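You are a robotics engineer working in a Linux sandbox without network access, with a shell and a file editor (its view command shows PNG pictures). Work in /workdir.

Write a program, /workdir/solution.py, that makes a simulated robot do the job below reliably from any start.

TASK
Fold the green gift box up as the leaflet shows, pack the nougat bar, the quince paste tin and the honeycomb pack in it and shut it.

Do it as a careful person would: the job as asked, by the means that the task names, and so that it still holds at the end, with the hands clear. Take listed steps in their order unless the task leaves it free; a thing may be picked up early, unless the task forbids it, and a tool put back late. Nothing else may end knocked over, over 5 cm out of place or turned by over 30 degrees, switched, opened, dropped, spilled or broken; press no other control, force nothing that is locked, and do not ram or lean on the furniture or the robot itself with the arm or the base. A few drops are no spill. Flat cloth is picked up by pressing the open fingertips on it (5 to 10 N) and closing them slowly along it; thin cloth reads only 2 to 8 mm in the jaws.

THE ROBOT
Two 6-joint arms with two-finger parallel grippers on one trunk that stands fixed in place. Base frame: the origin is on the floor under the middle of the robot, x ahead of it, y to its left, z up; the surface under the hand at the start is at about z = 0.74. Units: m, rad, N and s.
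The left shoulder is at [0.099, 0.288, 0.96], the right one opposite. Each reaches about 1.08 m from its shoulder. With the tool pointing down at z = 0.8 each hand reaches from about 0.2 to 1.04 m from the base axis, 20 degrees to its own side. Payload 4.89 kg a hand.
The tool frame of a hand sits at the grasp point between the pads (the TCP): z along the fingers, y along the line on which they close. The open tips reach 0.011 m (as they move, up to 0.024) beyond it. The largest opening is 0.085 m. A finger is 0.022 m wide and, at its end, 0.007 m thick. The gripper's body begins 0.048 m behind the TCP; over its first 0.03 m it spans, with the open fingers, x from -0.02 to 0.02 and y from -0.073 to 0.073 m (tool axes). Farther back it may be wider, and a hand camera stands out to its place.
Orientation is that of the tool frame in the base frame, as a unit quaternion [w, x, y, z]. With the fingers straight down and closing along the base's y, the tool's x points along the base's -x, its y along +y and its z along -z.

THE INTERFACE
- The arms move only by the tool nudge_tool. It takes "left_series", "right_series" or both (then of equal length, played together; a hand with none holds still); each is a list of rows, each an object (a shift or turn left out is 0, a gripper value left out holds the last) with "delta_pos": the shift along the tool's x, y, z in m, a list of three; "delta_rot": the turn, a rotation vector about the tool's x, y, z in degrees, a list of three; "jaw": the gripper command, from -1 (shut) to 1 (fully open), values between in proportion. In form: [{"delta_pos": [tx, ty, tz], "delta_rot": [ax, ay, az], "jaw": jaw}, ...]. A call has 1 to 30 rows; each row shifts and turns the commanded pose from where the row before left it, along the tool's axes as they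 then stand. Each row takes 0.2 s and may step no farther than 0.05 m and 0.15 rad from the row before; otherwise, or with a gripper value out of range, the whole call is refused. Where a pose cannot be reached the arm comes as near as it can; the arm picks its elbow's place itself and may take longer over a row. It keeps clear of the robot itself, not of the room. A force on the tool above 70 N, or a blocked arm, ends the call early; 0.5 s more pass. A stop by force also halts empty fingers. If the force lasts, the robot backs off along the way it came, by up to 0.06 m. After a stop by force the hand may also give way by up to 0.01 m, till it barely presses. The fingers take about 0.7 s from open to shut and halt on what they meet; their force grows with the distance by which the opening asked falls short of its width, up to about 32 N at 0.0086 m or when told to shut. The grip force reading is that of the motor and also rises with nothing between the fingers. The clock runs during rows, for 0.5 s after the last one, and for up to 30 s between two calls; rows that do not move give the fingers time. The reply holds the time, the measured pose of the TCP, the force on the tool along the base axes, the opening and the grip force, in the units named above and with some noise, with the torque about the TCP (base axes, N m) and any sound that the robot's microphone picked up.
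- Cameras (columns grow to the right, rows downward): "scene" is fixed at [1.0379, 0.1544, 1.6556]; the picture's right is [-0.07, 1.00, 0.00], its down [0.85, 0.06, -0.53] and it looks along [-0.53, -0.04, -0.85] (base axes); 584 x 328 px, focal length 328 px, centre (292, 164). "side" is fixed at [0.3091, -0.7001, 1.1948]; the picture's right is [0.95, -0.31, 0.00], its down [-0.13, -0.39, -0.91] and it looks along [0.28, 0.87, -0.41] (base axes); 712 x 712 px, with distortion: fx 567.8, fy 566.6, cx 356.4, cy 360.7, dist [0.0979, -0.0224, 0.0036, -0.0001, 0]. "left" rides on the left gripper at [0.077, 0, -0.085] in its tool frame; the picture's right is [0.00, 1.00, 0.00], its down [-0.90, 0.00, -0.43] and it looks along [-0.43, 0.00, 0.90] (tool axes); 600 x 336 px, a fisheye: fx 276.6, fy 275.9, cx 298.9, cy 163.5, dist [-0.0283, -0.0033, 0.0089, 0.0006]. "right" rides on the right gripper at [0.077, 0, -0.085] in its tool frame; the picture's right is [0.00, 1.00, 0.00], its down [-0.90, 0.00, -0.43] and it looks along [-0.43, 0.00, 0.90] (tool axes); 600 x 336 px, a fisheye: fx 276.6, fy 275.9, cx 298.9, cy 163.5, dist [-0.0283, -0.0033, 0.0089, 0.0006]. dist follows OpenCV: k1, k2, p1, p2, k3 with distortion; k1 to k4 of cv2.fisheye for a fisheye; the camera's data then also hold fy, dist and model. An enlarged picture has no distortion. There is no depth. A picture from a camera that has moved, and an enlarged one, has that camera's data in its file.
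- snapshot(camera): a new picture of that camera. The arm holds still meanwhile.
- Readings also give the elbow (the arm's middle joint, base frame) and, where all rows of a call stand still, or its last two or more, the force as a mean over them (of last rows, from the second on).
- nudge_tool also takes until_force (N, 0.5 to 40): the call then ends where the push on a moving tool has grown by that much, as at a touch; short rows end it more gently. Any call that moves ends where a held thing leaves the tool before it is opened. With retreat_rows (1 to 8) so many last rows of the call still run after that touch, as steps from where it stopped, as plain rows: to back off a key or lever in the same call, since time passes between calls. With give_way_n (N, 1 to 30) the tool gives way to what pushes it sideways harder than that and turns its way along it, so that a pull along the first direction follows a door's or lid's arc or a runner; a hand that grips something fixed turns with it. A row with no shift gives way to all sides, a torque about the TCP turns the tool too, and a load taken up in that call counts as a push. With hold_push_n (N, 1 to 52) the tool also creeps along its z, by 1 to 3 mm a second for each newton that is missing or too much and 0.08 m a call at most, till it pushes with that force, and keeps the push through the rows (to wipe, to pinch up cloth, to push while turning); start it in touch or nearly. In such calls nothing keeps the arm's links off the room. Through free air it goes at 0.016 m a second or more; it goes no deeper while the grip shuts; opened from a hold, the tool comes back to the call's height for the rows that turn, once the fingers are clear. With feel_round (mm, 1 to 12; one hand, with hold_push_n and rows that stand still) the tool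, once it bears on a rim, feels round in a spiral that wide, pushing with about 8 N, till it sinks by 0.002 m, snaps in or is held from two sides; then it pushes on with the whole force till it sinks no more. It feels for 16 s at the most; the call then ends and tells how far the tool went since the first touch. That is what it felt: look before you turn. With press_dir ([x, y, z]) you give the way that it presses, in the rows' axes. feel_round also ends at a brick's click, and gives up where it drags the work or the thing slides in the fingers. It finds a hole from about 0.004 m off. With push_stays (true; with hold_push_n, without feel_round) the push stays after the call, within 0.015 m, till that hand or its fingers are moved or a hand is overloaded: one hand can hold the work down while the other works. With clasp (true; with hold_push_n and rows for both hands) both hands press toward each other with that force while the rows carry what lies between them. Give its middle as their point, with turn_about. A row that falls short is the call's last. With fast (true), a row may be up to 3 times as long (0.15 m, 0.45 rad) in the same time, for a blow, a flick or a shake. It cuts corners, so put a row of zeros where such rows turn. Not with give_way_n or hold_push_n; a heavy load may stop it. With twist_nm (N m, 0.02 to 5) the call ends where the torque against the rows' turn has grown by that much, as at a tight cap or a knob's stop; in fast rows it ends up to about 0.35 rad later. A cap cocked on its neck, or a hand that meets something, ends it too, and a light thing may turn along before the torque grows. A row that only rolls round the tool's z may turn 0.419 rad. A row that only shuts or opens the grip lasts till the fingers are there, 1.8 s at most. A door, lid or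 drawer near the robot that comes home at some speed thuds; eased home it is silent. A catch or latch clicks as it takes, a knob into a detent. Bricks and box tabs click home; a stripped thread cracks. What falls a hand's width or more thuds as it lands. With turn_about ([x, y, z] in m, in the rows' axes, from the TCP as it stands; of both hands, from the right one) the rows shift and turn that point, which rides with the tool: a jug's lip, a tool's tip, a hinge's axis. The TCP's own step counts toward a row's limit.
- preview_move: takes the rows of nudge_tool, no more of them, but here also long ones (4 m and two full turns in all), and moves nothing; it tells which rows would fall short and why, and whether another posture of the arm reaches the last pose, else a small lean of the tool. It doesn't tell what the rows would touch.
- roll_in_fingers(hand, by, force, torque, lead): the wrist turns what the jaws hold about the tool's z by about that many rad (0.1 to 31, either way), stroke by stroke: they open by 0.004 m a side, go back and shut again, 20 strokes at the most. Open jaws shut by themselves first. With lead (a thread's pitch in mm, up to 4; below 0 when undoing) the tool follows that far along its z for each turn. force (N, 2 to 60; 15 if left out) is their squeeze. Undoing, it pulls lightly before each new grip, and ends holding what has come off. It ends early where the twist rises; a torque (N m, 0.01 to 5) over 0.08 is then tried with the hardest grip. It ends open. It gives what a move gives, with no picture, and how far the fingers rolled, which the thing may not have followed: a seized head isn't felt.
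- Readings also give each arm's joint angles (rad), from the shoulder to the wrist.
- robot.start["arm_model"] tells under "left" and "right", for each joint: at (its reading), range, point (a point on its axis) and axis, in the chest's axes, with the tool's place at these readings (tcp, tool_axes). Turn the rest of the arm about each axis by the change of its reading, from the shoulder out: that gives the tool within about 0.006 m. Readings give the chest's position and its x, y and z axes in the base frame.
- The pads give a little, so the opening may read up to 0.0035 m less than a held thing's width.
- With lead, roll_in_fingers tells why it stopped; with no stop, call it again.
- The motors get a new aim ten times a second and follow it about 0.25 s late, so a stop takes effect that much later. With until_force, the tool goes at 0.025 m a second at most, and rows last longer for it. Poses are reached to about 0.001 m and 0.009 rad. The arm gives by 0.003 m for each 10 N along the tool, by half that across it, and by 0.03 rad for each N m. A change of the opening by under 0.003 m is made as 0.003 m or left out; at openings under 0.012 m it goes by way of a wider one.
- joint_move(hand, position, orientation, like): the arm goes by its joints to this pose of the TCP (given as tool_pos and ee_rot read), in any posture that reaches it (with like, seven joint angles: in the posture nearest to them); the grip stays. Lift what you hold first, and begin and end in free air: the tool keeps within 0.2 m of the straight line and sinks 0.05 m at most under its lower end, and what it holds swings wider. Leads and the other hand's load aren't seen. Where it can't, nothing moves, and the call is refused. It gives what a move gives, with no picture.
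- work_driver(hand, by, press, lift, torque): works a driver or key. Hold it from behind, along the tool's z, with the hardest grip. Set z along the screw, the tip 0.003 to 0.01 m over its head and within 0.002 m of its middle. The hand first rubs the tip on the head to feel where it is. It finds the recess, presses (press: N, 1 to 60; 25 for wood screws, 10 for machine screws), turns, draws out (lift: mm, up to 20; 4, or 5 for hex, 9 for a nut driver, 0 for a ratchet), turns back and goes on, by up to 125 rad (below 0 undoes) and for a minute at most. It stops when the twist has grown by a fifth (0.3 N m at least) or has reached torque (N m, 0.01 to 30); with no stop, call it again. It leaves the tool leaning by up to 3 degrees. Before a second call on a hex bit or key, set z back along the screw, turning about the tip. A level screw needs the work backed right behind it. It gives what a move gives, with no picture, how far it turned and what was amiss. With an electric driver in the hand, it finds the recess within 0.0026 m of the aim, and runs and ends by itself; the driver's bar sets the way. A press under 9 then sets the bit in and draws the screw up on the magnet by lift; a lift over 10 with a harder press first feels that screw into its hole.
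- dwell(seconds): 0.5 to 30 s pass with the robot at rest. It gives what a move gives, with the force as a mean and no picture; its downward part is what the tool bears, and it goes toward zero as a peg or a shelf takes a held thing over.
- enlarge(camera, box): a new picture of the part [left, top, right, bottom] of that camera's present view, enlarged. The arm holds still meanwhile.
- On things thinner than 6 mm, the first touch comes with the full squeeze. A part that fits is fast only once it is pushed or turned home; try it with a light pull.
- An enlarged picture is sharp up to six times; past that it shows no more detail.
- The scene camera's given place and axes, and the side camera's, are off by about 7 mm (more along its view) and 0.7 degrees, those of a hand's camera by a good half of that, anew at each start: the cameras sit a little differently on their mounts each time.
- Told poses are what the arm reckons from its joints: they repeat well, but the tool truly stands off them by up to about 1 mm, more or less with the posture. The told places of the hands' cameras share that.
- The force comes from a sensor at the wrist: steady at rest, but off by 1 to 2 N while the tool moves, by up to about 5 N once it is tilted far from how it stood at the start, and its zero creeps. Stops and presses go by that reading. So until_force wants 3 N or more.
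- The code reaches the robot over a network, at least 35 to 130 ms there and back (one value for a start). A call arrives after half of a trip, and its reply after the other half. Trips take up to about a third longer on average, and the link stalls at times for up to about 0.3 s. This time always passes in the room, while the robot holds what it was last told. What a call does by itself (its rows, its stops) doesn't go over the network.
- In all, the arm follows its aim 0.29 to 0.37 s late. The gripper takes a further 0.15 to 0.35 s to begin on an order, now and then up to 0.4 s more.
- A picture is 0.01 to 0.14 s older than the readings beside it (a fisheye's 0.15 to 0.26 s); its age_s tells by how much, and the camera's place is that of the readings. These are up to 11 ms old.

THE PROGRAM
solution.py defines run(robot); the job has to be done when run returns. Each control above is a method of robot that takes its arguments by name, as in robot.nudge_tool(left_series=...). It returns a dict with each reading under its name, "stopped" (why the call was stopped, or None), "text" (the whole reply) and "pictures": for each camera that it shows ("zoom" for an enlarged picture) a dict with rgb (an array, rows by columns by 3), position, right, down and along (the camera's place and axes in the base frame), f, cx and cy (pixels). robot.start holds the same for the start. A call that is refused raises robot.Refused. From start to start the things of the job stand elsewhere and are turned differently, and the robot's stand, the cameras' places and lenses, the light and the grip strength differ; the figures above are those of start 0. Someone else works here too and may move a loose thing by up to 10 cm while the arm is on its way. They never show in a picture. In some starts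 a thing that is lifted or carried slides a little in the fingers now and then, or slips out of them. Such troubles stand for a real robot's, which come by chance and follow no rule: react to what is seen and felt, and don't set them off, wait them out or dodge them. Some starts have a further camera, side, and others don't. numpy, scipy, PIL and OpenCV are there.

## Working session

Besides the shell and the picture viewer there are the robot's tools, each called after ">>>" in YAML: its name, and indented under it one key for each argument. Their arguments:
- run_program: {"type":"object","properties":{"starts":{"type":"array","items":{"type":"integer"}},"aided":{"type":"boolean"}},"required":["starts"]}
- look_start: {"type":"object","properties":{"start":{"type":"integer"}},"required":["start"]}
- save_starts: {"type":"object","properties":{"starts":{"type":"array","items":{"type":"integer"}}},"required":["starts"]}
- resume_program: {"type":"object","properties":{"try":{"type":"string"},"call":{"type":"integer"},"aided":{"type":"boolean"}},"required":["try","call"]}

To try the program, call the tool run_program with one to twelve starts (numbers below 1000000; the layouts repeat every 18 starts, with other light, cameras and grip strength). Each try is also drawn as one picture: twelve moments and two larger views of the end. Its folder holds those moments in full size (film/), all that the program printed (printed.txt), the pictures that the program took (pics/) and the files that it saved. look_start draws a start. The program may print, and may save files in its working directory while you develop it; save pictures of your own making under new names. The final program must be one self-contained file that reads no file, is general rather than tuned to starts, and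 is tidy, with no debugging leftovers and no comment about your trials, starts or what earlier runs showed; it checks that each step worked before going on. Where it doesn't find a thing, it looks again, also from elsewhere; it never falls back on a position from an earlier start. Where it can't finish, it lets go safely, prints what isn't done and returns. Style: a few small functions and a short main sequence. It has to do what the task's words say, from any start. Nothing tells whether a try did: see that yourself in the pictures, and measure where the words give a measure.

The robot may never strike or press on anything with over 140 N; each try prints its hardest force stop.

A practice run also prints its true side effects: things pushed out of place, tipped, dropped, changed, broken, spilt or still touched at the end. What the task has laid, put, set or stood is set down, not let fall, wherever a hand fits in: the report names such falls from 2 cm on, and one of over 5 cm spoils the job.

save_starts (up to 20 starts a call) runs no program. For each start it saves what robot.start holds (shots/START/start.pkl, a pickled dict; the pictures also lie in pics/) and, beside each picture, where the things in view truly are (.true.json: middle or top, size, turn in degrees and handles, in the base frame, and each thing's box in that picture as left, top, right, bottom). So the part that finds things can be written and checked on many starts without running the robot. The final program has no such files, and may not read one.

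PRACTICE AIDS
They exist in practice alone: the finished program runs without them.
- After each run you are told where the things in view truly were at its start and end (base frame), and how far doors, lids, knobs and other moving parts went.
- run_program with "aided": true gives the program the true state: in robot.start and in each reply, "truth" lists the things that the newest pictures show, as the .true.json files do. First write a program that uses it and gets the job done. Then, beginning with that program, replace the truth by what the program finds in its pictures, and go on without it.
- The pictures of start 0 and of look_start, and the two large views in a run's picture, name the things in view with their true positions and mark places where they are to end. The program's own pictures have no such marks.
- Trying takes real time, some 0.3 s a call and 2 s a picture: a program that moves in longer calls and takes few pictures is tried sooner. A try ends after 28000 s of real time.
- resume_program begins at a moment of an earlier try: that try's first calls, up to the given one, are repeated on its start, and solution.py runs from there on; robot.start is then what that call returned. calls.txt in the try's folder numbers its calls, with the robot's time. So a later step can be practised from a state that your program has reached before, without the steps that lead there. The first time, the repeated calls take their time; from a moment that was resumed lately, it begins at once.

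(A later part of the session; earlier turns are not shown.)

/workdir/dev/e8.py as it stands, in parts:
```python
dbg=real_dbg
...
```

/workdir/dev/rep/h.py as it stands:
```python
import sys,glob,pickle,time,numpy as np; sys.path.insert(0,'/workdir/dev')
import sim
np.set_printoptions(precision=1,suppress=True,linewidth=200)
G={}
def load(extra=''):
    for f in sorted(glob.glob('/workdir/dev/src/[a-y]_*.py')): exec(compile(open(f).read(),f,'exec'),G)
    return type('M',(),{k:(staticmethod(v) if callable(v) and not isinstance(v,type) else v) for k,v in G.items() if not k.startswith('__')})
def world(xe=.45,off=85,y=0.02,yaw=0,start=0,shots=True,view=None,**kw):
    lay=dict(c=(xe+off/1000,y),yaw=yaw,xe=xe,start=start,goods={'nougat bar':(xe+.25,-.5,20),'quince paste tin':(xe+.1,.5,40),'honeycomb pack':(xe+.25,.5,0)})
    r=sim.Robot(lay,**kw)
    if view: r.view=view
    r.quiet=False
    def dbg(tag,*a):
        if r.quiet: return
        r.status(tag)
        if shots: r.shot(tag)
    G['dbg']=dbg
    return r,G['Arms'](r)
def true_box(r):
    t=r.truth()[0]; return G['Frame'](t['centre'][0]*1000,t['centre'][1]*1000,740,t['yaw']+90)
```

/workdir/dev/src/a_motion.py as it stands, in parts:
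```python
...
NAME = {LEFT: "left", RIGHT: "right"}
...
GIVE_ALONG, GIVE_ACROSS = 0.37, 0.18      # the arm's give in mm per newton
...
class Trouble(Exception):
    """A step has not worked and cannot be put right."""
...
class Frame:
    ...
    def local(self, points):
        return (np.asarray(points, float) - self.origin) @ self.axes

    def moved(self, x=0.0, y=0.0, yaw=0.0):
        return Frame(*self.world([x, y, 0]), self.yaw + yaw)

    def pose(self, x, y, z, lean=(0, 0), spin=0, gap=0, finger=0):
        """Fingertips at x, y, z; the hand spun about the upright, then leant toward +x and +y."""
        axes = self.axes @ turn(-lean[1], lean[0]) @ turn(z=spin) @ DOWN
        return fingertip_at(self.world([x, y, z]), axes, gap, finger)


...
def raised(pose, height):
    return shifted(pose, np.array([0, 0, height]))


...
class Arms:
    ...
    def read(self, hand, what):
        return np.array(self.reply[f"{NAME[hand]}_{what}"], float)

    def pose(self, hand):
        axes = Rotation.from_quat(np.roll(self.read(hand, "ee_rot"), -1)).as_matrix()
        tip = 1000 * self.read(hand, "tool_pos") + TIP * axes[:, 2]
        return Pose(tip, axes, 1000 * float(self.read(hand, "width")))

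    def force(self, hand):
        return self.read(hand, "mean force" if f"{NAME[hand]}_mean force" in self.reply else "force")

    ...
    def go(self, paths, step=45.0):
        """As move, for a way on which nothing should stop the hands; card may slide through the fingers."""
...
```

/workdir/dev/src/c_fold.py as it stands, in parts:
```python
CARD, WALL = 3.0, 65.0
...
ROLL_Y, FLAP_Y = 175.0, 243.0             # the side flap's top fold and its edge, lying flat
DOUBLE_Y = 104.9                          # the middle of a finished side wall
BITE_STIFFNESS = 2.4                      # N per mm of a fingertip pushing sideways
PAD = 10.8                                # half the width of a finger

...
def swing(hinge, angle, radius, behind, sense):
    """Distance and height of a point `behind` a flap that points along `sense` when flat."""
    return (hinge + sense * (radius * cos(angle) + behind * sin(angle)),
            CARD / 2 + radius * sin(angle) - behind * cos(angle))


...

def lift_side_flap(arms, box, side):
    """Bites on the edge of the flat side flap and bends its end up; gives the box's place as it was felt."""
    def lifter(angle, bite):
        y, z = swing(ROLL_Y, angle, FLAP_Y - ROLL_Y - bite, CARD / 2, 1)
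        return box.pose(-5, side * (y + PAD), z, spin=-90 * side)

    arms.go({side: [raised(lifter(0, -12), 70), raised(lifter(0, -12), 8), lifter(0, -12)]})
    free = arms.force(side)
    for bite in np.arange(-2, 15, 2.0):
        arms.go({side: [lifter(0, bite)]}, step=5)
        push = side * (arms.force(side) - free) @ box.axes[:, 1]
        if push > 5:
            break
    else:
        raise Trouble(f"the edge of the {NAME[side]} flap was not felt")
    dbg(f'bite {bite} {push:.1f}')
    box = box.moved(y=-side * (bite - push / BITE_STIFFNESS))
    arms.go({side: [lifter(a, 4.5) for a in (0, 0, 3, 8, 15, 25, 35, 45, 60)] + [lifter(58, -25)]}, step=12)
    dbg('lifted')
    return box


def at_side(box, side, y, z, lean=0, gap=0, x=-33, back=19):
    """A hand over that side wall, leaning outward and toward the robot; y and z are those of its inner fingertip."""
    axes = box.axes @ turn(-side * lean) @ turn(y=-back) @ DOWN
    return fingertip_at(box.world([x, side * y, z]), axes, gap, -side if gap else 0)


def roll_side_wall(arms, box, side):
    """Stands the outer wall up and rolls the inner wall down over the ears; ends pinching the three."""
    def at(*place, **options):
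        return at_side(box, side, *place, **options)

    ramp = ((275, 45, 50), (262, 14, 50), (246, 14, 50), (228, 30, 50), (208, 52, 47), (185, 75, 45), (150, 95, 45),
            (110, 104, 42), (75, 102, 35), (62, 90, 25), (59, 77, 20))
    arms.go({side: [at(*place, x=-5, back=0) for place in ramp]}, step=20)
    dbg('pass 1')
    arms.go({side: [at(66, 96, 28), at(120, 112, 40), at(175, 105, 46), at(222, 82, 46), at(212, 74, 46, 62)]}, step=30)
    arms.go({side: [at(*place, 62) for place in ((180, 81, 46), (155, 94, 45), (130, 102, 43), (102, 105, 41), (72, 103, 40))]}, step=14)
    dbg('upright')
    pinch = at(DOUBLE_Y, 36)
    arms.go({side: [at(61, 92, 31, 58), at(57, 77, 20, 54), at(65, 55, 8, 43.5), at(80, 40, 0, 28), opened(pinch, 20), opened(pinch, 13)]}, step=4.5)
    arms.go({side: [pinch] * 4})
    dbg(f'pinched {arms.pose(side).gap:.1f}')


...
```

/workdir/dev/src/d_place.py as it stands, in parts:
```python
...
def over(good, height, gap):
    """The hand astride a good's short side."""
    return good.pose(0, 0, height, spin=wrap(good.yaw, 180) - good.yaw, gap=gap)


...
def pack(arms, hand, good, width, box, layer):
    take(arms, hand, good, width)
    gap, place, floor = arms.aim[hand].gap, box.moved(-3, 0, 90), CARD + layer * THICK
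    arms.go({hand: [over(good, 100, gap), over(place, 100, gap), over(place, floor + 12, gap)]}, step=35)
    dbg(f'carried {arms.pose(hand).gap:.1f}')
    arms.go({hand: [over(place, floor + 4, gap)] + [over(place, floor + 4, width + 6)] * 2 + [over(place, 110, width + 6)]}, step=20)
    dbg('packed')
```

```bash
cd /workdir; ls runs; cut -c1-250 runs/013*/printed.txt | head -60; echo; cut -c1-250 runs/010_start11/printed.txt | head -60
```

```text
002_start0
003_start0
004_start0
005_start0
006_start0
007_start0
007_start11
008_start0
008_start1
008_start11
008_start15
008_start3
008_start33
008_start7
009_start0
009_start11
010_start11
010_start2
010_start4
010_start9
011_start11
012_start11
013_start11
[114s] start | BW=76 FW=83 LBE=86 LFE=87 RBE=85 RFE=88 | [0.625, -0.052, 0.741] -2.0 0 L [-3.6  2.  19.2] R [-1.7  0.5 -0.6]
[118s] nudged | BW=92 FW=83 LBE=86 LFE=87 lid=11 RBE=85 RFE=88 | [0.626, -0.052, 0.741] -2.0 0 L [-3.4  2.2 19. ] R [ 0.2  0.3 -0.2]
[122s] left | BW=86 FW=83 LBE=86 LFE=87 lid=1 RBE=85 RFE=88 | [0.626, -0.052, 0.741] -2.0 0 L [-3.5  1.7 19.2] R [-0.6  0.2 -0.6]
[127s] bite | BW=86 FW=83 LBE=86 LFE=87 lid=1 RBE=85 RFE=88 | [0.626, -0.051, 0.741] -2.0 0 L [-3.7  3.8 19.4] R [ -0.4 -10.3   2. ]
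[130s] lifted | BW=86 FW=83 LBE=86 LFE=87 lid=1 RBE=85 RFE=88 RIW=48 RWT=13 | [0.626, -0.051, 0.741] -2.0 0 L [-3.   3.8 18.8] R [-2.6 -5.6  6.1]
[138s] pass 1 | BW=85 FW=83 LBE=86 LFE=87 lid=1 RBE=89 RFE=89 RIW=78 ROW=86 RWT=15 | [0.626, -0.051, 0.741] -2.0 0 L [-2.9  3.4 18.8] R [-0.1 -0.1  2.5]
[142s] open | BW=85 FW=83 LBE=86 LFE=87 lid=1 RBE=85 RFE=88 RIW=38 ROW=42 RWT=4 | [0.626, -0.051, 0.741] -2.0 0 L [-3.2  3.8 19.1] R [-1.7  0.9  0.8]
[145s] upright | BW=84 FW=83 LBE=86 LFE=87 RBE=90 RFE=90 RIW=50 ROW=90 RWT=7 | [0.626, -0.051, 0.741] -2.0 0 L [-3.2  3.6 19.3] R [-1.3 -0.3  0.3]
[147s] level | BW=84 FW=83 LBE=86 LFE=87 RBE=90 RFE=90 RIW=77 ROW=90 RWT=13 | [0.626, -0.051, 0.741] -2.0 0 L [-2.8  3.3 19. ] R [-0.4 -0.4  2. ]
[149s] SLID | BW=84 FW=83 LBE=86 LFE=87 RBE=90 RFE=90 RIW=107 ROW=89 RWT=13 | [0.626, -0.051, 0.741] -2.0 0 L [-0.8  0.   3.2] R [0.1 0.7 1.5]
[150s] 120 | BW=84 FW=83 LBE=86 LFE=87 RBE=90 RFE=90 RIW=107 ROW=90 RWT=12 | [0.626, -0.051, 0.741] -2.0 0 L [ 0.3 -0.6  2.2] R [0.1 0.8 1.8]
[152s] SLID | BW=84 FW=83 LBE=86 LFE=87 lid=1 RBE=90 RFE=90 RIW=134 ROW=90 RWT=13 | [0.626, -0.051, 0.741] -1.0 0 L [-0.4 -0.5  1.5] R [0.  2.1 2.2]
[153s] 150 | BW=84 FW=83 LBE=86 LFE=87 lid=1 RBE=90 RFE=90 RIW=134 ROW=90 RWT=13 | [0.626, -0.051, 0.741] -1.0 0 L [-0.5 -0.5  1.1] R [0.1 1.9 1.8]
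[155s] nearly 18.0 | BW=84 FW=83 LBE=86 LFE=87 lid=1 RBE=90 RFE=90 RIW=128 ROW=90 RWT=35 | [0.625, -0.056, 0.741] -1.0 0 L [-0.2  0.   1.5] R [-1.1 -1.6  6.1]
[157s] shut gap 12.0 | BW=84 FW=84 LBE=86 LFE=87 lid=1 RBE=90 RFE=90 RIW=124 ROW=90 RWT=50 | [0.625, -0.053, 0.741] -1.0 0 L [-0.1  0.   1.5] R [-0.7 -1.9  5.8]
[159s] OFF left[-0.8  2.   7.1]t: 159.4
left_tool_pos: [0.6214, -0.1182, 0.7742]
left_ee_rot: [0.001, 0.015, 0.932, -0.363]
left_force: [0.0, 0.3, 1.3]
left_torque: [0.09, 0.03, 0.03]
left_width: 0.0
left_gripper_force: 18.6
left_joint angles: [0.387, 0.881, 0.0, 1.599, 2.803, 0.888, 0.469]
left_elbow: [0.3609, 0.29, 1.23]
right_ | BW=85 FW=84 LBE=86 LFE=87 lid=1 RBE=90 RFE=90 RIW=121 ROW=90 RWT=58 | [0.627, -0.051, 0.742] -2.0 0 L [0.  0.3 1.3] R [0.  1.3 2. ]
[159s] near foot | BW=85 FW=84 LBE=86 LFE=87 lid=1 RBE=90 RFE=90 RIW=121 ROW=90 RWT=58 | [0.627, -0.051, 0.742] -2.0 0 L [0.  0.3 1.3] R [0.  1.3 2. ]
[162s] foot | BW=85 FW=84 LBE=86 LFE=87 lid=1 RBE=90 RFE=90 RIW=121 ROW=90 RWT=59 | [0.627, -0.052, 0.741] -2.0 0 L [-1.6  3.6 10.3] R [ 1.4 -0.1  1.2]
[163s] opened | BW=85 FW=84 LBE=86 LFE=87 lid=1 RBE=90 RFE=90 RIW=120 ROW=90 RWT=59 | [0.627, -0.052, 0.741] -2.0 0 L [-1.6  3.2 10.3] R [0.4 0.1 0.9]
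[165s] above | BW=85 FW=84 LBE=86 LFE=87 lid=1 RBE=90 RFE=90 RIW=120 ROW=90 RWT=59 | [0.627, -0.052, 0.741] -2.0 0 L [-1.4  3.  10.3] R [-0.5  1.  -0.3]
[167s] top 0 z 74.8 | BW=85 FW=84 LBE=86 LFE=87 lid=1 RBE=90 RFE=90 RIW=120 ROW=90 RWT=60 | [0.627, -0.052, 0.741] -2.0 0 L [-1.2  2.9 10.1] R [0.2 0.9 2.5]
[168s] top 14 z 73.9 | BW=85 FW=84 LBE=86 LFE=87 lid=1 RBE=90 RFE=90 RIW=114 ROW=90 RWT=66 | [0.627, -0.052, 0.741] -2.0 0 L [-0.5  2.6 10. ] R [-3.2  2.5 13. ]
[169s] top 21 z 73.0 | BW=85 FW=84 LBE=86 LFE=87 lid=1 RBE=90 RFE=90 RIW=106 ROW=90 RWT=74 | [0.627, -0.052, 0.741] -2.0 0 L [-0.7  2.9 10.1] R [-0.6  2.4 12.9]
[170s] top 28 z 72.2 | BW=85 FW=84 LBE=86 LFE=87 lid=1 RBE=90 RFE=90 RIW=100 ROW=90 RWT=80 | [0.627, -0.052, 0.741] -2.0 0 L [-0.1  2.2  9.2] R [-4.7  2.2 20.9] heard: click, click
[171s] top 35 z 72.0 | BW=88 FW=88 LBE=86 LFE=87 lid=1 RBE=90 RFE=90 RIW=98 ROW=90 RWT=82 | [0.627, -0.052, 0.741] -2.0 0 L [0.2 2.  9.2] R [-8.1  2.1 25.5]
[172s] top 46 z 70.5 | BW=88 FW=88 LBE=86 LFE=87 lid=1 RBE=90 RFE=90 RIW=86 ROW=90 RWT=95 | [0.627, -0.052, 0.741] -2.0 0 L [0.6 1.9 9. ] R [-9.2  1.7 32.2]
[173s] off | BW=88 FW=88 LBE=86 LFE=87 lid=1 RBE=90 RFE=90 RIW=86 ROW=90 RWT=95 | [0.627, -0.052, 0.741] -2.0 0 L [-0.7  3.8 10.3] R [0.3 1.2 0.2]
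[174s] free | BW=88 FW=88 LBE=86 LFE=87 lid=1 RBE=90 RFE=90 RIW=86 ROW=90 RWT=94 | [0.627, -0.054, 0.741] -2.0 0 L [ 0.1 -0.3  1.5] R [0.1 1.3 0.5]
Traceback (most recent call last):
  File "solution.py", line 401, in run
    take_over(arms,R,B()); lift_side_flap(arms,B(),L); b=B(); at=roll3(arms,b,L); press_top(arms,at,L)
                           ~~~~~~~~~~~~~~^^^^^^^^^^^^
  File "solution.py", line 290, in lift_side_flap
    arms.go({side: [raised(lifter(0, -10), 70), raised(lifter(0, -10), 8)]})
    ~~~~~~~^^^^^^^^^^^^^^^^^^^^^^^^^^^^^^^^^^^^^^^^^^^^^^^^^^^^^^^^^^^^^^^^^
  File "solution.py", line 144, in go
    raise Trouble(f"a move was stopped: {stopped}")
<run_path>.Trouble: a move was stopped: stopped in row 13 (left hand): the force on the tool passed its limit at 70 N (the readings are from after the stop); the commanded pose is now the measured one

[0s] start |  | [0.626, -0.046, 0.741] -3.0 0 L [0. 0. 0.] R [0. 0. 0.]
[9s] lifted | BW=66 FW=5 | [0.667, -0.049, 0.803] -3.0 67 L [-2.6  3.5 19. ] R [-1.5  1.9 -0.6]
[15s] held | BW=24 FW=1 | [0.625, -0.047, 0.741] -3.0 0 L [-6.   7.  25.2] R [0.2 1.5 0.7]
[24s] over | BW=24 FW=153 LFE=-51 RFE=-51 | [0.63, -0.05, 0.741] -1.0 0 L [ 3.4  1.8 21.7] R [-4.9  2.  14.5]
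[26s] released | BW=24 FW=87 LFE=-24 RFE=-24 | [0.63, -0.05, 0.741] -1.0 0 L [ 2.8  2.3 22.1] R [0.2 1.2 0.7]
[34s] under | BW=24 FW=87 LFE=-24 | [0.628, -0.051, 0.742] 0.0 0 L [-2.8  5.8 18.1] R [-1.9 -0.2  0.3]
[38s] on wall | BW=130 LBE=-1 LFE=-24 lid=1 | [0.628, -0.051, 0.741] -1.0 0 L [-3.9  5.  18.9] R [-0.2  0.   1.4]
[45s] over | BW=151 LBE=-38 LFE=-24 lid=1 RBE=-38 | [0.625, -0.052, 0.741] -2.0 0 L [-2.3  2.6 17.8] R [ 5.3 -2.5 17.8]
[50s] released | BW=85 FW=87 LBE=-16 LFE=-24 RBE=-16 | [0.624, -0.052, 0.742] -2.0 0 L [-2.6  2.  17.7] R [-1.2  0.3  0.1]
[66s] ear | BW=85 FW=84 LBE=-16 LFE=152 lid=1 RBE=-16 RFE=-24 | [0.624, -0.052, 0.741] -2.0 0 L [ 1.4 -0.2  1.9] R [-5.8 -2.7 20.1]
[69s] released | BW=85 FW=84 LBE=-16 LFE=87 lid=1 RBE=-16 RFE=-24 | [0.624, -0.052, 0.741] -2.0 0 L [ 0.4 -0.4  0.7] R [-5.4 -2.9 19.5]
[78s] ear | BW=80 FW=84 LBE=150 LFE=87 RBE=-16 RFE=-24 | [0.624, -0.052, 0.741] -2.0 0 L [-0.5  0.7  1.4] R [-5.4 -2.4 19.9]
[81s] released | BW=80 FW=84 LBE=86 LFE=87 RBE=-16 RFE=-24 | [0.624, -0.052, 0.741] -2.0 0 L [ 0.1 -0.6  1.2] R [-5.4 -2.5 20.3]
[98s] ear | BW=80 FW=83 LBE=86 LFE=87 lid=1 RBE=-16 RFE=153 | [0.625, -0.052, 0.741] -2.0 0 L [-4.1  2.2 19.3] R [-0.2 -1.2  0. ]
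[100s] released | BW=80 FW=83 LBE=86 LFE=87 lid=1 RBE=-16 RFE=88 | [0.625, -0.052, 0.741] -2.0 0 L [-3.8  2.3 18.9] R [-0.9  0.6 -0.2]
[110s] ear | BW=76 FW=83 LBE=86 LFE=87 RBE=149 RFE=88 | [0.625, -0.052, 0.741] -2.0 0 L [-3.7  1.8 19.2] R [-2.8 -0.4  0.5]
[112s] released | BW=76 FW=83 LBE=86 LFE=87 RBE=85 RFE=88 | [0.625, -0.052, 0.741] -2.0 0 L [-3.6  2.5 18.9] R [-1.7  0.5 -0.6]
[118s] bite | BW=76 FW=83 LBE=86 LFE=87 lid=1 RBE=85 RFE=88 | [0.626, -0.051, 0.741] -2.0 0 L [-3.7  3.9 18.7] R [ -0.5 -11.2   2.3]
[120s] lifted | BW=76 FW=83 LBE=86 LFE=87 lid=1 RBE=85 RFE=88 RIW=50 RWT=12 | [0.626, -0.05, 0.741] -2.0 0 L [-3.6  4.7 18.9] R [-1.7 -5.8  7. ]
[127s] upright | BW=76 FW=83 LBE=86 LFE=87 RBE=85 RFE=87 RIW=48 ROW=59 RWT=13 | [0.626, -0.048, 0.741] -2.0 0 L [-2.7  6.7 19.7] R [-0.6 -1.3  0.4]
[131s] open | BW=76 FW=83 LBE=86 LFE=87 RBE=87 RFE=88 RIW=25 ROW=80 RWT=3 | [0.626, -0.048, 0.741] -2.0 0 L [-2.7  6.5 19.5] R [-1.6 -0.6  0.3]
[132s] level | BW=76 FW=83 LBE=86 LFE=87 RBE=88 RFE=89 RIW=36 ROW=85 RWT=4 | [0.626, -0.048, 0.741] -2.0 0 L [-2.4  6.1 18.7] R [-3.  -1.9  8.8]
[133s] 120 | BW=76 FW=83 LBE=86 LFE=87 RBE=87 RFE=88 RIW=53 ROW=82 RWT=4 | [0.626, -0.048, 0.741] -2.0 0 L [-1.8  5.9 18.1] R [-4.  -4.1 16.1]
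[135s] 150 | BW=76 FW=83 LBE=86 LFE=87 RBE=86 RFE=88 RIW=65 ROW=76 RWT=12 | [0.626, -0.048, 0.741] -2.0 0 L [-1.8  5.9 18.9] R [-3.1 -2.7 14.3]
[136s] shut gap 60.0 | BW=76 FW=83 LBE=86 LFE=87 RBE=85 RFE=88 RIW=71 ROW=69 RWT=13 | [0.626, -0.048, 0.741] -2.0 0 L [-1.9  6.2 18.9] R [-1.9 -3.4 13.4]
[137s] pressed 4 gap 61.6 | BW=76 FW=83 LBE=86 LFE=87 RBE=85 RFE=88 RIW=75 ROW=69 RWT=13 | [0.626, -0.048, 0.741] -2.0 0 L [-1.8  6.2 19. ] R [-3.5 -3.8 13.5]
[139s] pressed 8 gap 64.4 | BW=76 FW=83 LBE=86 LFE=87 RBE=85 RFE=88 RIW=80 ROW=68 RWT=13 | [0.626, -0.048, 0.741] -2.0 0 L [-1.8  6.4 18.9] R [-3.3 -3.2 11. ]
[140s] pressed 14 gap 67.2 | BW=76 FW=83 LBE=86 LFE=87 RBE=85 RFE=88 RIW=92 ROW=66 RWT=9 | [0.626, -0.048, 0.741] -2.0 0 L [-2.3  6.3 19.2] R [-1.  -2.5  7.8]
[147s] OFF right[ 0.3 -0.7  7.4]t: 146.7
left_tool_pos: [0.6183, -0.0221, 0.7675]
left_ee_rot: [0.067, 0.019, 0.995, -0.071]
left_force: [-2.3, 5.9, 19.2]
left_mean force: [-2.25, 6.14, 19.14]
left_torque: [0.21, 0.19, -0.04]
left_width: 0.0
left_gripper_force: 13.4
left_joint angles: [0.456, 0.742, 0.0, 1.649, 2.573, 1.501, 0.426 | BW=76 FW=83 LBE=86 LFE=87 RBE=85 RFE=88 RIW=88 ROW=68 RWT=9 | [0.626, -0.048, 0.741] -2.0 0 L [-2.2  6.1 19.1] R [-0.1 -1.3  4.6]
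[147s] opened | BW=76 FW=83 LBE=86 LFE=87 RBE=85 RFE=88 RIW=88 ROW=68 RWT=9 | [0.626, -0.048, 0.741] -2.0 0 L [-2.2  6.1 19.1] R [-0.1 -1.3  4.6]
[148s] SLID | BW=76 FW=83 LBE=86 LFE=87 RBE=85 RFE=88 RIW=56 ROW=60 RWT=4 | [0.626, -0.049, 0.741] -2.0 0 L [-1.5  0.8  4.6] R [-0.4  0.  -0.3]
[149s] released | BW=76 FW=83 LBE=86 LFE=87 RBE=85 RFE=88 RIW=55 ROW=57 RWT=4 | [0.626, -0.049, 0.741] -2.0 0 L [-0.4 -0.3  2.5] R [-0.5  0.5 -0.6]
t: 149.3
left_tool_pos: [0.6182, -0.0223, 0.768]
left_ee_rot: [0.066, 0.018, 0.995, -0.071]
left_force: [-0.4, -0.3, 2.5]
left_torque: [0.08, 0.0, 0.01]
left_width: 0.0
left_gripper_force: 18.6
left_joint angles: [0.456, 0.74, 0.0, 1.651, 2.573, 1.497, 0.426]
left_elbow: [0.314, 0.288, 1.2738]
right_tool_pos: [0.6179, -0.1548, 0.8774]
right_ee_rot: [0.003, 0.016, 1.0, 0.001]
right_force: [-0.5, 0.5, -0.6]
right_torque: [-0.12, -0.06, -0.01]
right_width: 0.0304
right_gripper_force: 0.0
right_joint angles: [0.225, 0.44, 0.0, 1.744, 2.19, 1.569, 0.257]
right_elbow: [0.235, -0.3729, 1.3442]
right joints allow a turn about the tool's z of: [2.793, -3.316]
chest position: [0.0002, 0.0, 0.9601]
chest axes: [[1.0, 0.0, 0.0], [0.0, 1.0, 0.0], [0.0, 0.0, 1.0]]
```

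```bash
cd /workdir/dev; python3 - <<'E'
p='src/c_fold.py'; s=open(p).read()
a=s.index("def lift_side_flap"); b=s.index("def at_side")
s=s[:a]+'''def lift_side_flap(arms, box, side):
    """Bites on the edge of the flat side flap and bends its end up; gives the box's place as it was felt."""
    def lifter(angle, bite):
        y, z = swing(ROLL_Y, angle, FLAP_Y - ROLL_Y - bite, CARD / 2, 1)
        return box.pose(-5, side * (y + PAD), max(z, 0.7), spin=-90 * side)

    arms.go({side: [raised(lifter(0, -12), 70), raised(lifter(0, -12), 12), raised(lifter(0, -10), 3), lifter(0, -8)]})
    free = arms.force(side)
    for bite in np.arange(0, 15, 2.0):
        arms.go({side: [lifter(0, bite)]}, step=5)
        push = side * (arms.force(side) - free) @ box.axes[:, 1]
        if push > 4.5:
            break
    else:
        raise Trouble(f"the edge of the {NAME[side]} flap was not felt")
    dbg(f'bite {bite} {push:.1f}')
    box = box.moved(y=box.local(arms.pose(side).tip)[1] - side * (FLAP_Y + PAD - GIVE_ACROSS * push))
    arms.go({side: [lifter(a, 4.5) for a in (0, 0, 3, 8, 15, 25, 35, 45, 56, 68)] + [lifter(64, -25)]}, step=12)
    dbg('lifted')
    return box


'''+s[b:]
s=s.replace("BITE_STIFFNESS = 2.4                      # N per mm of a fingertip pushing sideways\n","")
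s=s.replace("((275, 45, 50), (262, 14, 50), (246, 14, 50), (228, 30, 50),","((275, 45, 50), (264, 9, 50), (240, 9, 50), (226, 29, 50),")
open(p,'w').write(s)
E
cd rep; time python3 t4.py 0.45 4 6 2>&1 | cut -c1-260
```

```text
[104s] righted | FW=81 BW=85 LFE=85 LBE=84 RFE=87 RBE=86 | box [0.5384, 0.0164, 0.7415] -1.1 0.0
     touch: L_pad~box 27.8, R_pad~TF 1.6
     near: R_link~TF 4, R_knuckle~TF 2, L_back~lid 5
[109s] bite 2.0 8.2 | FW=80 BW=84 LFE=84 LBE=84 RFE=86 RBE=85 | box [0.5385, 0.0167, 0.7415] -1.1 0.0
     touch: L_pad~box 25.4, R_pad~RIW 9.2
[113s] lifted | FW=80 BW=84 LFE=84 LBE=84 RFE=86 RBE=85 RIW=26 | box [0.5386, 0.0181, 0.7415] -1.0 0.0
     touch: L_pad~box 25.2, R_pad~RIW 14.0
felt [-0.2 -2.8  0. ]
[120s] pass 1 | FW=80 BW=82 LFE=84 LBE=83 RFE=90 RBE=90 ROW=90 RWT=11 RIW=78 | box [0.5387, 0.0179, 0.7414] -1.0 0.0
     touch: L_pad~box 25.4, R_bracket~RIW 3.0, R_pad~RIW 4.1
[126s] upright | FW=80 BW=81 LFE=83 LBE=83 RFE=90 RBE=90 ROW=90 RWT=4 RIW=51 | box [0.5386, 0.0177, 0.7415] -1.0 0.0
     touch: L_pad~box 26.0, R_pad~RIW 4.0
[131s] pinched 8.8 | FW=82 BW=82 LFE=83 LBE=83 RFE=90 RBE=90 ROW=90 RWT=53 RIW=126 | box [0.5388, 0.0154, 0.7415] -1.0 0.0
     touch: L_pad~box 28.4, R_pad~RIW 41.2, R_pad~ROW 31.4
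     near: R_link~RWT 2, R_link~ROW 2, R_link~RFE 5, R_link~RIW 1, R_knuckle~RIW 4, R_knuckle~ROW 7, R_knuckle~RWT 5
[135s] foot | FW=83 BW=82 LFE=83 LBE=83 RFE=90 RBE=90 ROW=90 RWT=54 RIW=126 | box [0.5387, 0.0143, 0.7414] -1.1 0.0
     touch: R_pad~ROW 33.2, R_pad~RIW 33.6, L_pad~box 23.7
     near: R_link~RFE 5, R_link~ROW 3, R_link~RWT 2, R_link~RIW 2, R_knuckle~RWT 6, R_knuckle~RIW 5, R_knuckle~ROW 7, L_palm~right_p_coupler 11, L_palm~right_p_knuckle 10, L_cam~right_p_coupler 15, L_link~right_p_bracket 14, L_link~right_p_pad 15, L_cam~FW 7
[138s] top 38 z 71.1 | FW=83 BW=83 LFE=83 LBE=82 RFE=90 RBE=90 ROW=89 RWT=89 RIW=90 | box [0.5387, 0.0134, 0.7414] -0.9 0.1 LOCKr
     touch: L_pad~box 44.0, R_pad~ROW 34.3, R_pad~RIW 33.8, L_pad~RIW 4.0, R_pad~RWT 30.0
     near: L_palm~right_p_coupler 11, L_palm~right_p_knuckle 8, L_cam~FW 7, L_link~right_p_bracket 15, L_link~right_p_pad 16, R_link~RFE 6, R_link~ROW 3, R_link~RWT 2, R_link~RIW 2, R_knuckle~RWT 6, R_knuckle~RIW 5, R_knuckle~ROW 7, L_coupler~right_p_link 16, 
[140s] off | FW=83 BW=83 LFE=83 LBE=82 RFE=90 RBE=90 ROW=89 RWT=86 RIW=94 | box [0.5388, 0.0139, 0.7415] -0.9 0.0 LOCKr
     touch: L_pad~box 6.4, R_pad~RWT 0.1
     near: L_cam~FW 7, L_knuckle~right_p_pad 15
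[150s] bite 2.0 8.2 | FW=83 BW=83 LFE=83 LBE=82 RFE=90 RBE=90 ROW=89 RWT=86 RIW=94 | box [0.5387, 0.0135, 0.7414] -0.9 0.0 LOCKr
     touch: R_pad~box 26.3, L_pad~LIW 9.3
[153s] lifted | FW=83 BW=83 LFE=83 LBE=82 LIW=25 RFE=90 RBE=90 ROW=89 RWT=86 RIW=94 | box [0.5387, 0.0117, 0.7414] -0.9 0.0 LOCKr
     touch: R_pad~box 26.1, L_pad~LIW 19.8
felt [0.1 3.1 0. ]
[161s] pass 1 | FW=83 BW=83 LFE=90 LBE=90 LOW=90 LWT=10 LIW=79 RFE=90 RBE=90 ROW=89 RWT=86 RIW=94 | box [0.5387, 0.0119, 0.7414] -1.0 0.0 LOCKr
     touch: R_pad~box 27.1, L_bracket~LIW 3.3, L_pad~LIW 4.1
[166s] upright | FW=83 BW=83 LFE=90 LBE=90 LOW=90 LWT=4 LIW=51 RFE=90 RBE=90 ROW=89 RWT=86 RIW=94 | box [0.5386, 0.0121, 0.7414] -0.9 0.0 LOCKr
     touch: R_pad~box 25.3, L_pad~LIW 3.9
[171s] pinched 8.8 | FW=84 BW=84 LFE=90 LBE=90 LOW=90 LWT=53 LIW=127 RFE=90 RBE=90 ROW=89 RWT=86 RIW=94 | box [0.5386, 0.0135, 0.7414] -1.1 0.0 LOCKr
     touch: R_pad~box 27.7, L_pad~LIW 42.6, L_pad~LOW 32.0
     near: L_link~LWT 2, L_link~LIW 2, L_link~LFE 5, L_link~LOW 2, L_knuckle~LOW 6, L_link~FW 8, L_knuckle~LWT 5, L_knuckle~LIW 4
[175s] foot | FW=84 BW=84 LFE=90 LBE=90 LOW=90 LWT=54 LIW=125 RFE=90 RBE=90 ROW=89 RWT=86 RIW=94 | box [0.5395, 0.0149, 0.7414] -0.6 0.0 LOCKr
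     touch: L_pad~LOW 34.8, L_pad~LIW 36.0, R_pad~box 22.0, R_pad~LIW 6.1
     near: L_link~LFE 5, L_link~LOW 2, L_link~LWT 2, L_link~LIW 2, L_knuckle~LOW 7, L_knuckle~LWT 5, L_link~FW 7, L_knuckle~LIW 4, L_coupler~right_palm 11, L_knuckle~right_palm 11, L_coupler~right_cam 14, R_cam~FW 8
[178s] top 38 z 71.1 | FW=84 BW=83 LFE=90 LBE=90 LOW=89 LWT=89 LIW=90 RFE=90 RBE=90 ROW=89 RWT=86 RIW=94 | box [0.5391, 0.0165, 0.7414] -1.1 0.1 LOCKl LOCKr
     touch: R_pad~box 35.6, L_pad~LOW 31.2, L_pad~LIW 36.0, R_pad~LIW 7.0, L_pad~LWT 30.0
     near: L_link~LFE 5, L_link~LOW 2, L_link~LWT 2, L_link~LIW 2, L_knuckle~LWT 6, L_coupler~right_palm 11, L_link~FW 7, L_knuckle~LIW 5, L_knuckle~right_palm 8, R_cam~FW 7, L_knuckle~LOW 7, L_link~right_p_coupler 16
[180s] off | FW=84 BW=83 LFE=90 LBE=90 LOW=89 LWT=86 LIW=94 RFE=90 RBE=90 ROW=89 RWT=86 RIW=94 | box [0.5392, 0.0161, 0.7415] -1.1 0.0 LOCKl LOCKr
     touch: R_pad~box 5.8
     near: R_cam~FW 7
[180s] end | FW=84 BW=83 LFE=90 LBE=90 LOW=89 LWT=86 LIW=94 RFE=90 RBE=90 ROW=89 RWT=86 RIW=94 | box [0.5392, 0.0161, 0.7415] -1.1 0.0 LOCKl LOCKr
real	0m15.363s
user	0m15.392s
sys	0m0.085s
```

```bash
cd /workdir/dev; python3 - <<'E'
p='src/c_fold.py'; s=open(p).read()
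s=s.replace("side * (FLAP_Y + PAD - GIVE_ACROSS * push))","side * (FLAP_Y + PAD))")
s=s.replace("""    dbg('lifted')
    return box

""","""    dbg('lifted')
    return box.moved(y=-side)

""")
open(p,'w').write(s)
p='src/d_place.py'; s=open(p).read()
s=s.replace("""    arms.go({hand: [over(good, 100, gap), over(place, 100, gap), over(place, floor + 12, gap)]}, step=35)""",
"""    way = [over(good, 95, gap), over(box.moved(-45, hand * 230, 90), 95, gap), over(box.moved(-25, hand * 60, 90), 95, gap), over(place, 90, gap)]
    arms.go({hand: [*way, over(place, floor + 12, gap)]}, step=35)""")
s=s.replace("over(place, 110, width + 6)]}, step=20)","over(place, 100, width + 6)]}, step=20)\n    arms.go({hand: [over(box.moved(-40, hand * 60, 90), 120, width + 6), over(box.moved(-45, hand * 230, 90), 120, width + 6)]})")
open(p,'w').write(s)
E
cd rep; time python3 t4.py 0.45 4 7 2>&1 | cut -c1-260 | grep -v near: | tail -32
```

```text
felt [0.1 1.4 0. ]
[160s] pass 1 | FW=83 BW=83 LFE=90 LBE=90 LOW=90 LWT=11 LIW=78 RFE=90 RBE=90 ROW=89 RWT=86 RIW=94 | box [0.5391, 0.0139, 0.7414] -1.1 0.0 LOCKr
     touch: R_pad~box 25.2, L_bracket~LIW 2.9, L_pad~LIW 4.0
[166s] upright | FW=83 BW=83 LFE=90 LBE=90 LOW=90 LWT=4 LIW=51 RFE=90 RBE=90 ROW=89 RWT=86 RIW=94 | box [0.539, 0.014, 0.7414] -1.0 0.0 LOCKr
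     touch: R_pad~box 25.2, L_pad~LIW 3.8
[171s] pinched 8.8 | FW=84 BW=84 LFE=90 LBE=90 LOW=90 LWT=53 LIW=127 RFE=90 RBE=90 ROW=89 RWT=86 RIW=94 | box [0.539, 0.0152, 0.7414] -1.1 0.0 LOCKr
     touch: R_pad~box 26.9, L_pad~LIW 42.0, L_pad~LOW 32.6
[175s] foot | FW=84 BW=84 LFE=90 LBE=90 LOW=90 LWT=54 LIW=125 RFE=90 RBE=90 ROW=89 RWT=86 RIW=94 | box [0.5393, 0.0158, 0.7414] -0.9 0.0 LOCKr
     touch: L_pad~LOW 32.7, L_pad~LIW 35.9, R_pad~box 24.3, R_pad~LIW 4.8
[178s] top 38 z 71.1 | FW=84 BW=83 LFE=90 LBE=90 LOW=89 LWT=89 LIW=91 RFE=90 RBE=90 ROW=89 RWT=86 RIW=94 | box [0.5391, 0.0162, 0.7414] -1.1 0.1 LOCKl LOCKr
     touch: R_pad~box 35.1, L_pad~LOW 30.0, L_pad~LIW 35.1, R_pad~LIW 9.0, L_pad~LWT 30.2
[180s] off | FW=84 BW=83 LFE=90 LBE=90 LOW=89 LWT=86 LIW=94 RFE=90 RBE=90 ROW=89 RWT=86 RIW=94 | box [0.5392, 0.0159, 0.7415] -1.1 0.0 LOCKl LOCKr
     touch: R_pad~box 6.3, R_pad~LIW 0.7
[186s] taken 55.2 0.0 | FW=83 BW=83 LFE=90 LBE=90 LOW=89 LWT=86 LIW=94 RFE=90 RBE=90 ROW=89 RWT=86 RIW=94 | box [0.5392, 0.0159, 0.7415] -1.1 0.0 LOCKl LOCKr
     touch: L_pad~QPT 22.9
[191s] carried 55.2 | FW=83 BW=83 LFE=90 LBE=90 LOW=89 LWT=86 LIW=94 RFE=90 RBE=90 ROW=89 RWT=86 RIW=94 | box [0.5392, 0.0159, 0.7415] -1.1 0.0 LOCKl LOCKr
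     touch: L_pad~QPT 23.8
[194s] packed | FW=83 BW=83 LFE=90 LBE=90 LOW=89 LWT=86 LIW=94 RFE=90 RBE=90 ROW=89 RWT=86 RIW=94 | box [0.5392, 0.0159, 0.7415] -1.1 0.0 LOCKl LOCKr
     touch: L_pad~QPT 22.9, quince paste tin~box 2.4
[200s] taken 55.2 0.0 | FW=83 BW=83 LFE=90 LBE=90 LOW=89 LWT=86 LIW=94 RFE=90 RBE=90 ROW=89 RWT=86 RIW=94 | box [0.5392, 0.0159, 0.7415] -1.1 0.0 LOCKl LOCKr
     touch: quince paste tin~box 1.1, L_pad~HP 22.9
[205s] carried 55.2 | FW=83 BW=83 LFE=90 LBE=90 LOW=89 LWT=86 LIW=94 RFE=90 RBE=90 ROW=89 RWT=86 RIW=94 | box [0.5392, 0.0159, 0.7415] -1.1 0.0 LOCKl LOCKr
     touch: quince paste tin~box 1.1, L_pad~HP 23.9
[208s] packed | FW=83 BW=83 LFE=90 LBE=90 LOW=89 LWT=86 LIW=94 RFE=90 RBE=90 ROW=89 RWT=86 RIW=94 | box [0.5392, 0.0159, 0.7415] -1.1 0.0 LOCKl LOCKr
     touch: quince paste tin~box 3.6, L_pad~HP 22.8
[213s] taken 52.3 0.0 | FW=83 BW=83 LFE=90 LBE=90 LOW=89 LWT=86 LIW=94 RFE=90 RBE=90 ROW=89 RWT=86 RIW=94 | box [0.5392, 0.0159, 0.7415] -1.1 0.0 LOCKl LOCKr
     touch: quince paste tin~box 2.0, R_pad~NB 23.0
[218s] carried 52.3 | FW=83 BW=83 LFE=90 LBE=90 LOW=89 LWT=86 LIW=94 RFE=90 RBE=90 ROW=89 RWT=86 RIW=94 | box [0.5392, 0.0159, 0.7415] -1.1 0.0 LOCKl LOCKr
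     touch: quince paste tin~box 2.0, R_pad~NB 25.4
[222s] packed | FW=83 BW=83 LFE=90 LBE=90 LOW=89 LWT=86 LIW=94 RFE=90 RBE=90 ROW=89 RWT=86 RIW=94 | box [0.5392, 0.0159, 0.7415] -1.1 0.0 LOCKl LOCKr
     touch: quince paste tin~box 4.8, R_pad~NB 23.3
[222s] end | FW=83 BW=83 LFE=90 LBE=90 LOW=89 LWT=86 LIW=94 RFE=90 RBE=90 ROW=89 RWT=86 RIW=94 | box [0.5392, 0.0159, 0.7415] -1.1 0.0 LOCKl LOCKr
real	0m21.644s
user	0m21.705s
sys	0m0.097s
```

View /workdir/pics/rep.png

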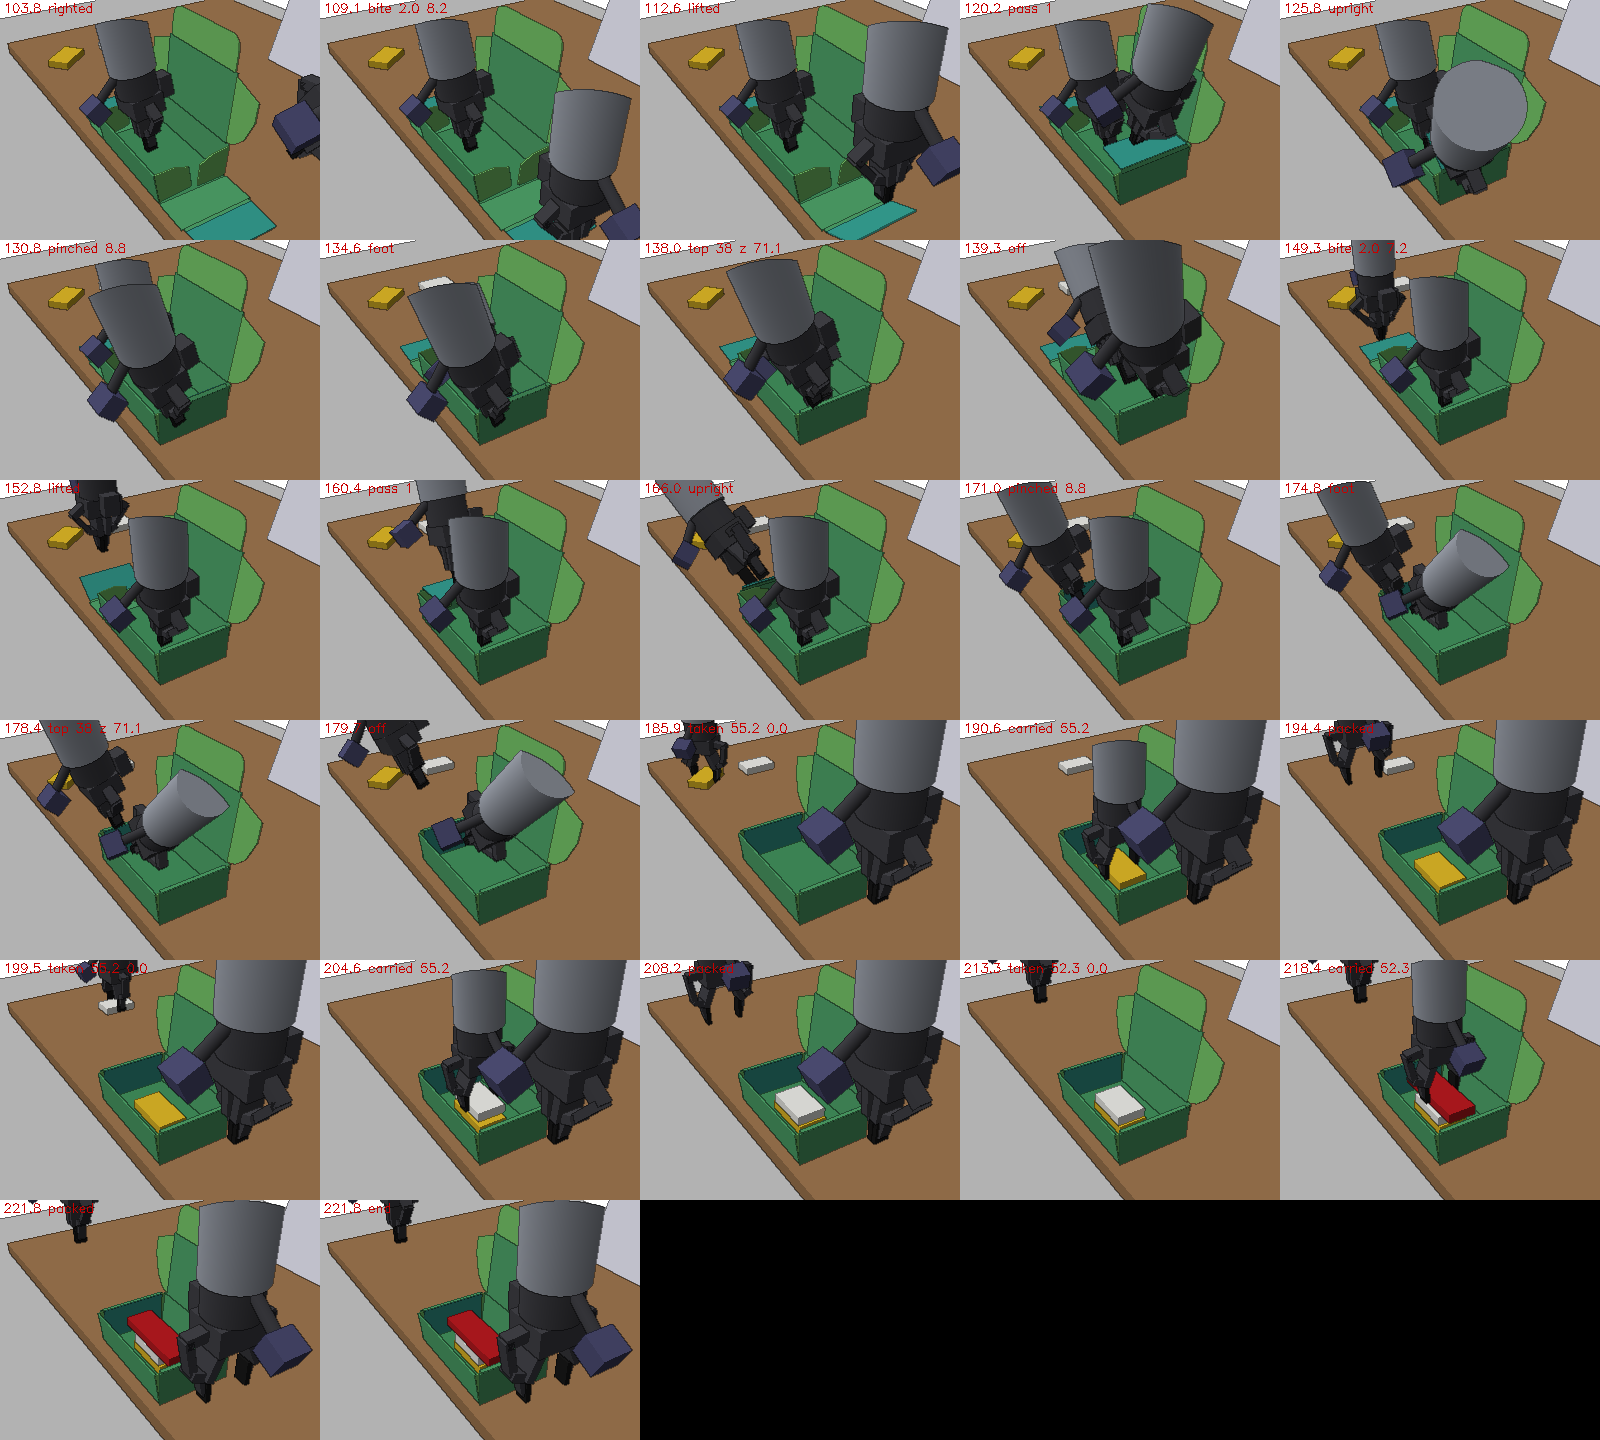

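```bash
cd /workdir/dev/rep; time python3 t4.py 0.45 7 9 "[(-.35,-.55,.45,.0,0,.04,40)]" 2>&1 | cut -c1-330 | sed 's/LFE=.*LIW=[0-9]*//; s/RFE=.*RIW=[0-9]*//'
```

```text
[225s] tuck pinched 13.3 | FW=83 BW=85   | box [0.5392, 0.0159, 0.7415] -1.1 0.0 LOCKl LOCKr
     touch: quince paste tin~box 3.5, R_pad~TF 15.7, R_bracket~TF 3.0
[230s] tuck bent | FW=83 BW=84   | box [0.5392, 0.0159, 0.7415] -1.1 0.0 LOCKl LOCKr
     touch: quince paste tin~box 3.4
[232s] released | FW=83 BW=84   | box [0.5392, 0.0159, 0.7415] -1.1 0.0 LOCKl LOCKr
     touch: quince paste tin~box 3.4
[236s] wings pinched 3.2 3.2 | FW=82 BW=88 lid=2   | box [0.5393, 0.0159, 0.7415] -1.1 0.0 LOCKl LOCKr
     touch: quince paste tin~box 3.6, L_pad~LLW 54.0, R_pad~RLW 54.0
[239s] wings folded | FW=83 BW=89 lid=1  LLW=96  RLW=96 | box [0.5396, 0.0159, 0.7415] -1.1 0.0 LOCKl LOCKr
     touch: quince paste tin~box 6.3, L_pad~LLW 59.4, R_pad~RLW 59.9
     near: L_back~TF 2, R_back~TF 2
[242s] wings in | FW=83 BW=91 lid=47  LLW=96  RLW=96 | box [0.5419, 0.0158, 0.7415] -1.2 0.0 LOCKl LOCKr
     touch: quince paste tin~box 5.0, L_pad~LLW 58.0, R_pad~RLW 57.8
     near: L_back~TF 1, R_back~TF 2
[244s] released | FW=83 BW=91 lid=14  LLW=57  RLW=57 | box [0.5058, 0.0165, 0.7415] -1.1 0.0 LOCKl LOCKr
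     touch: quince paste tin~box 9.3, L_pad~LLW 56.8, R_pad~RLW 56.0
     near: L_back~TF 1, R_back~TF 1
[247s] OFF left[-0.4  2.3  7.2] | FW=84 BW=86 lid=22  LLW=80  RLW=52 | box [0.5207, 0.0057, 0.7415] -2.6 0.0 LOCKl LOCKr
     touch: quince paste tin~box 3.4, L_knuckle~LLW 25.5, L_coupler~LLW 17.9, R_pad~TF 1.3
     near: L_link~LLW 5
[248s] pinned | FW=83 BW=86 lid=22  LLW=56  RLW=51 | box [0.5221, 0.0055, 0.7414] -3.1 0.0 LOCKl LOCKr
     touch: quince paste tin~box 4.9, L_palm~LLW 13.1, L_pad~LWT 15.8, L_pad~LOW 20.2
     near: L_coupler~LLW 2, L_knuckle~LLW -0, L_link~LLW 6
[252s] tuck folded | FW=83 BW=82 lid=17 TF=75  LLW=54  RLW=49 | box [0.5277, 0.0031, 0.7415] -1.0 0.0 LOCKl LOCKr
     touch: quince paste tin~box 4.3, L_palm~LLW 12.2, L_pad~LOW 21.6, R_knuckle~TF 20.9
     near: L_link~LLW 6, R_link~TF 8, R_coupler~TF 1, L_back~LLW 8
[256s] tuck in | FW=83 BW=83 lid=23 TF=51  LLW=46  RLW=46 | box [0.5283, 0.0031, 0.7415] -0.9 0.0 LOCKl LOCKr
     touch: quince paste tin~box 4.1, R_knuckle~TF 4.8, L_pad~LOW 0.3, R_coupler~TF 3.8
     near: L_back~LLW 2, L_palm~LLW 1
[257s] released | FW=83 BW=83 lid=23 TF=51  LLW=46  RLW=46 | box [0.5283, 0.0031, 0.7415] -0.9 0.0 LOCKl LOCKr
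     touch: quince paste tin~box 3.4
     near: L_palm~LLW 5, L_back~LLW 2
[261s] pressed | FW=83 BW=82 lid=18 TF=51  LLW=47  RLW=47 | box [0.5286, 0.003, 0.7415] -0.8 0.0 LOCKl LOCKr
     touch: quince paste tin~box 3.6, R_coupler~TF 2.5, R_driver~TF 1.0, R_palm~TF 0.4, R_body~TF 1.7
     near: L_palm~LLW 5, L_back~LLW 2
[263s] OFF left[ 0.4 -2.4 -7.3] | FW=83 BW=82 lid=12 TF=39  LLW=47  RLW=47 | box [0.5286, 0.0029, 0.7415] -0.8 0.0 LOCKl LOCKr
     touch: quince paste tin~box 3.5, R_body~TF 0.4, R_driver~TF 1.2, R_coupler~TF 0.3
     near: L_back~LLW 3, R_wrist~TF 3, R_palm~TF 1
[263s] shut | FW=83 BW=82 lid=12 TF=39  LLW=47  RLW=47 | box [0.5286, 0.0029, 0.7415] -0.8 0.0 LOCKl LOCKr
[263s] end | FW=83 BW=82 lid=12 TF=39  LLW=47  RLW=47 | box [0.5286, 0.0029, 0.7415] -0.8 0.0 LOCKl LOCKr
real	0m11.165s
user	0m11.274s
sys	0m0.075s
```

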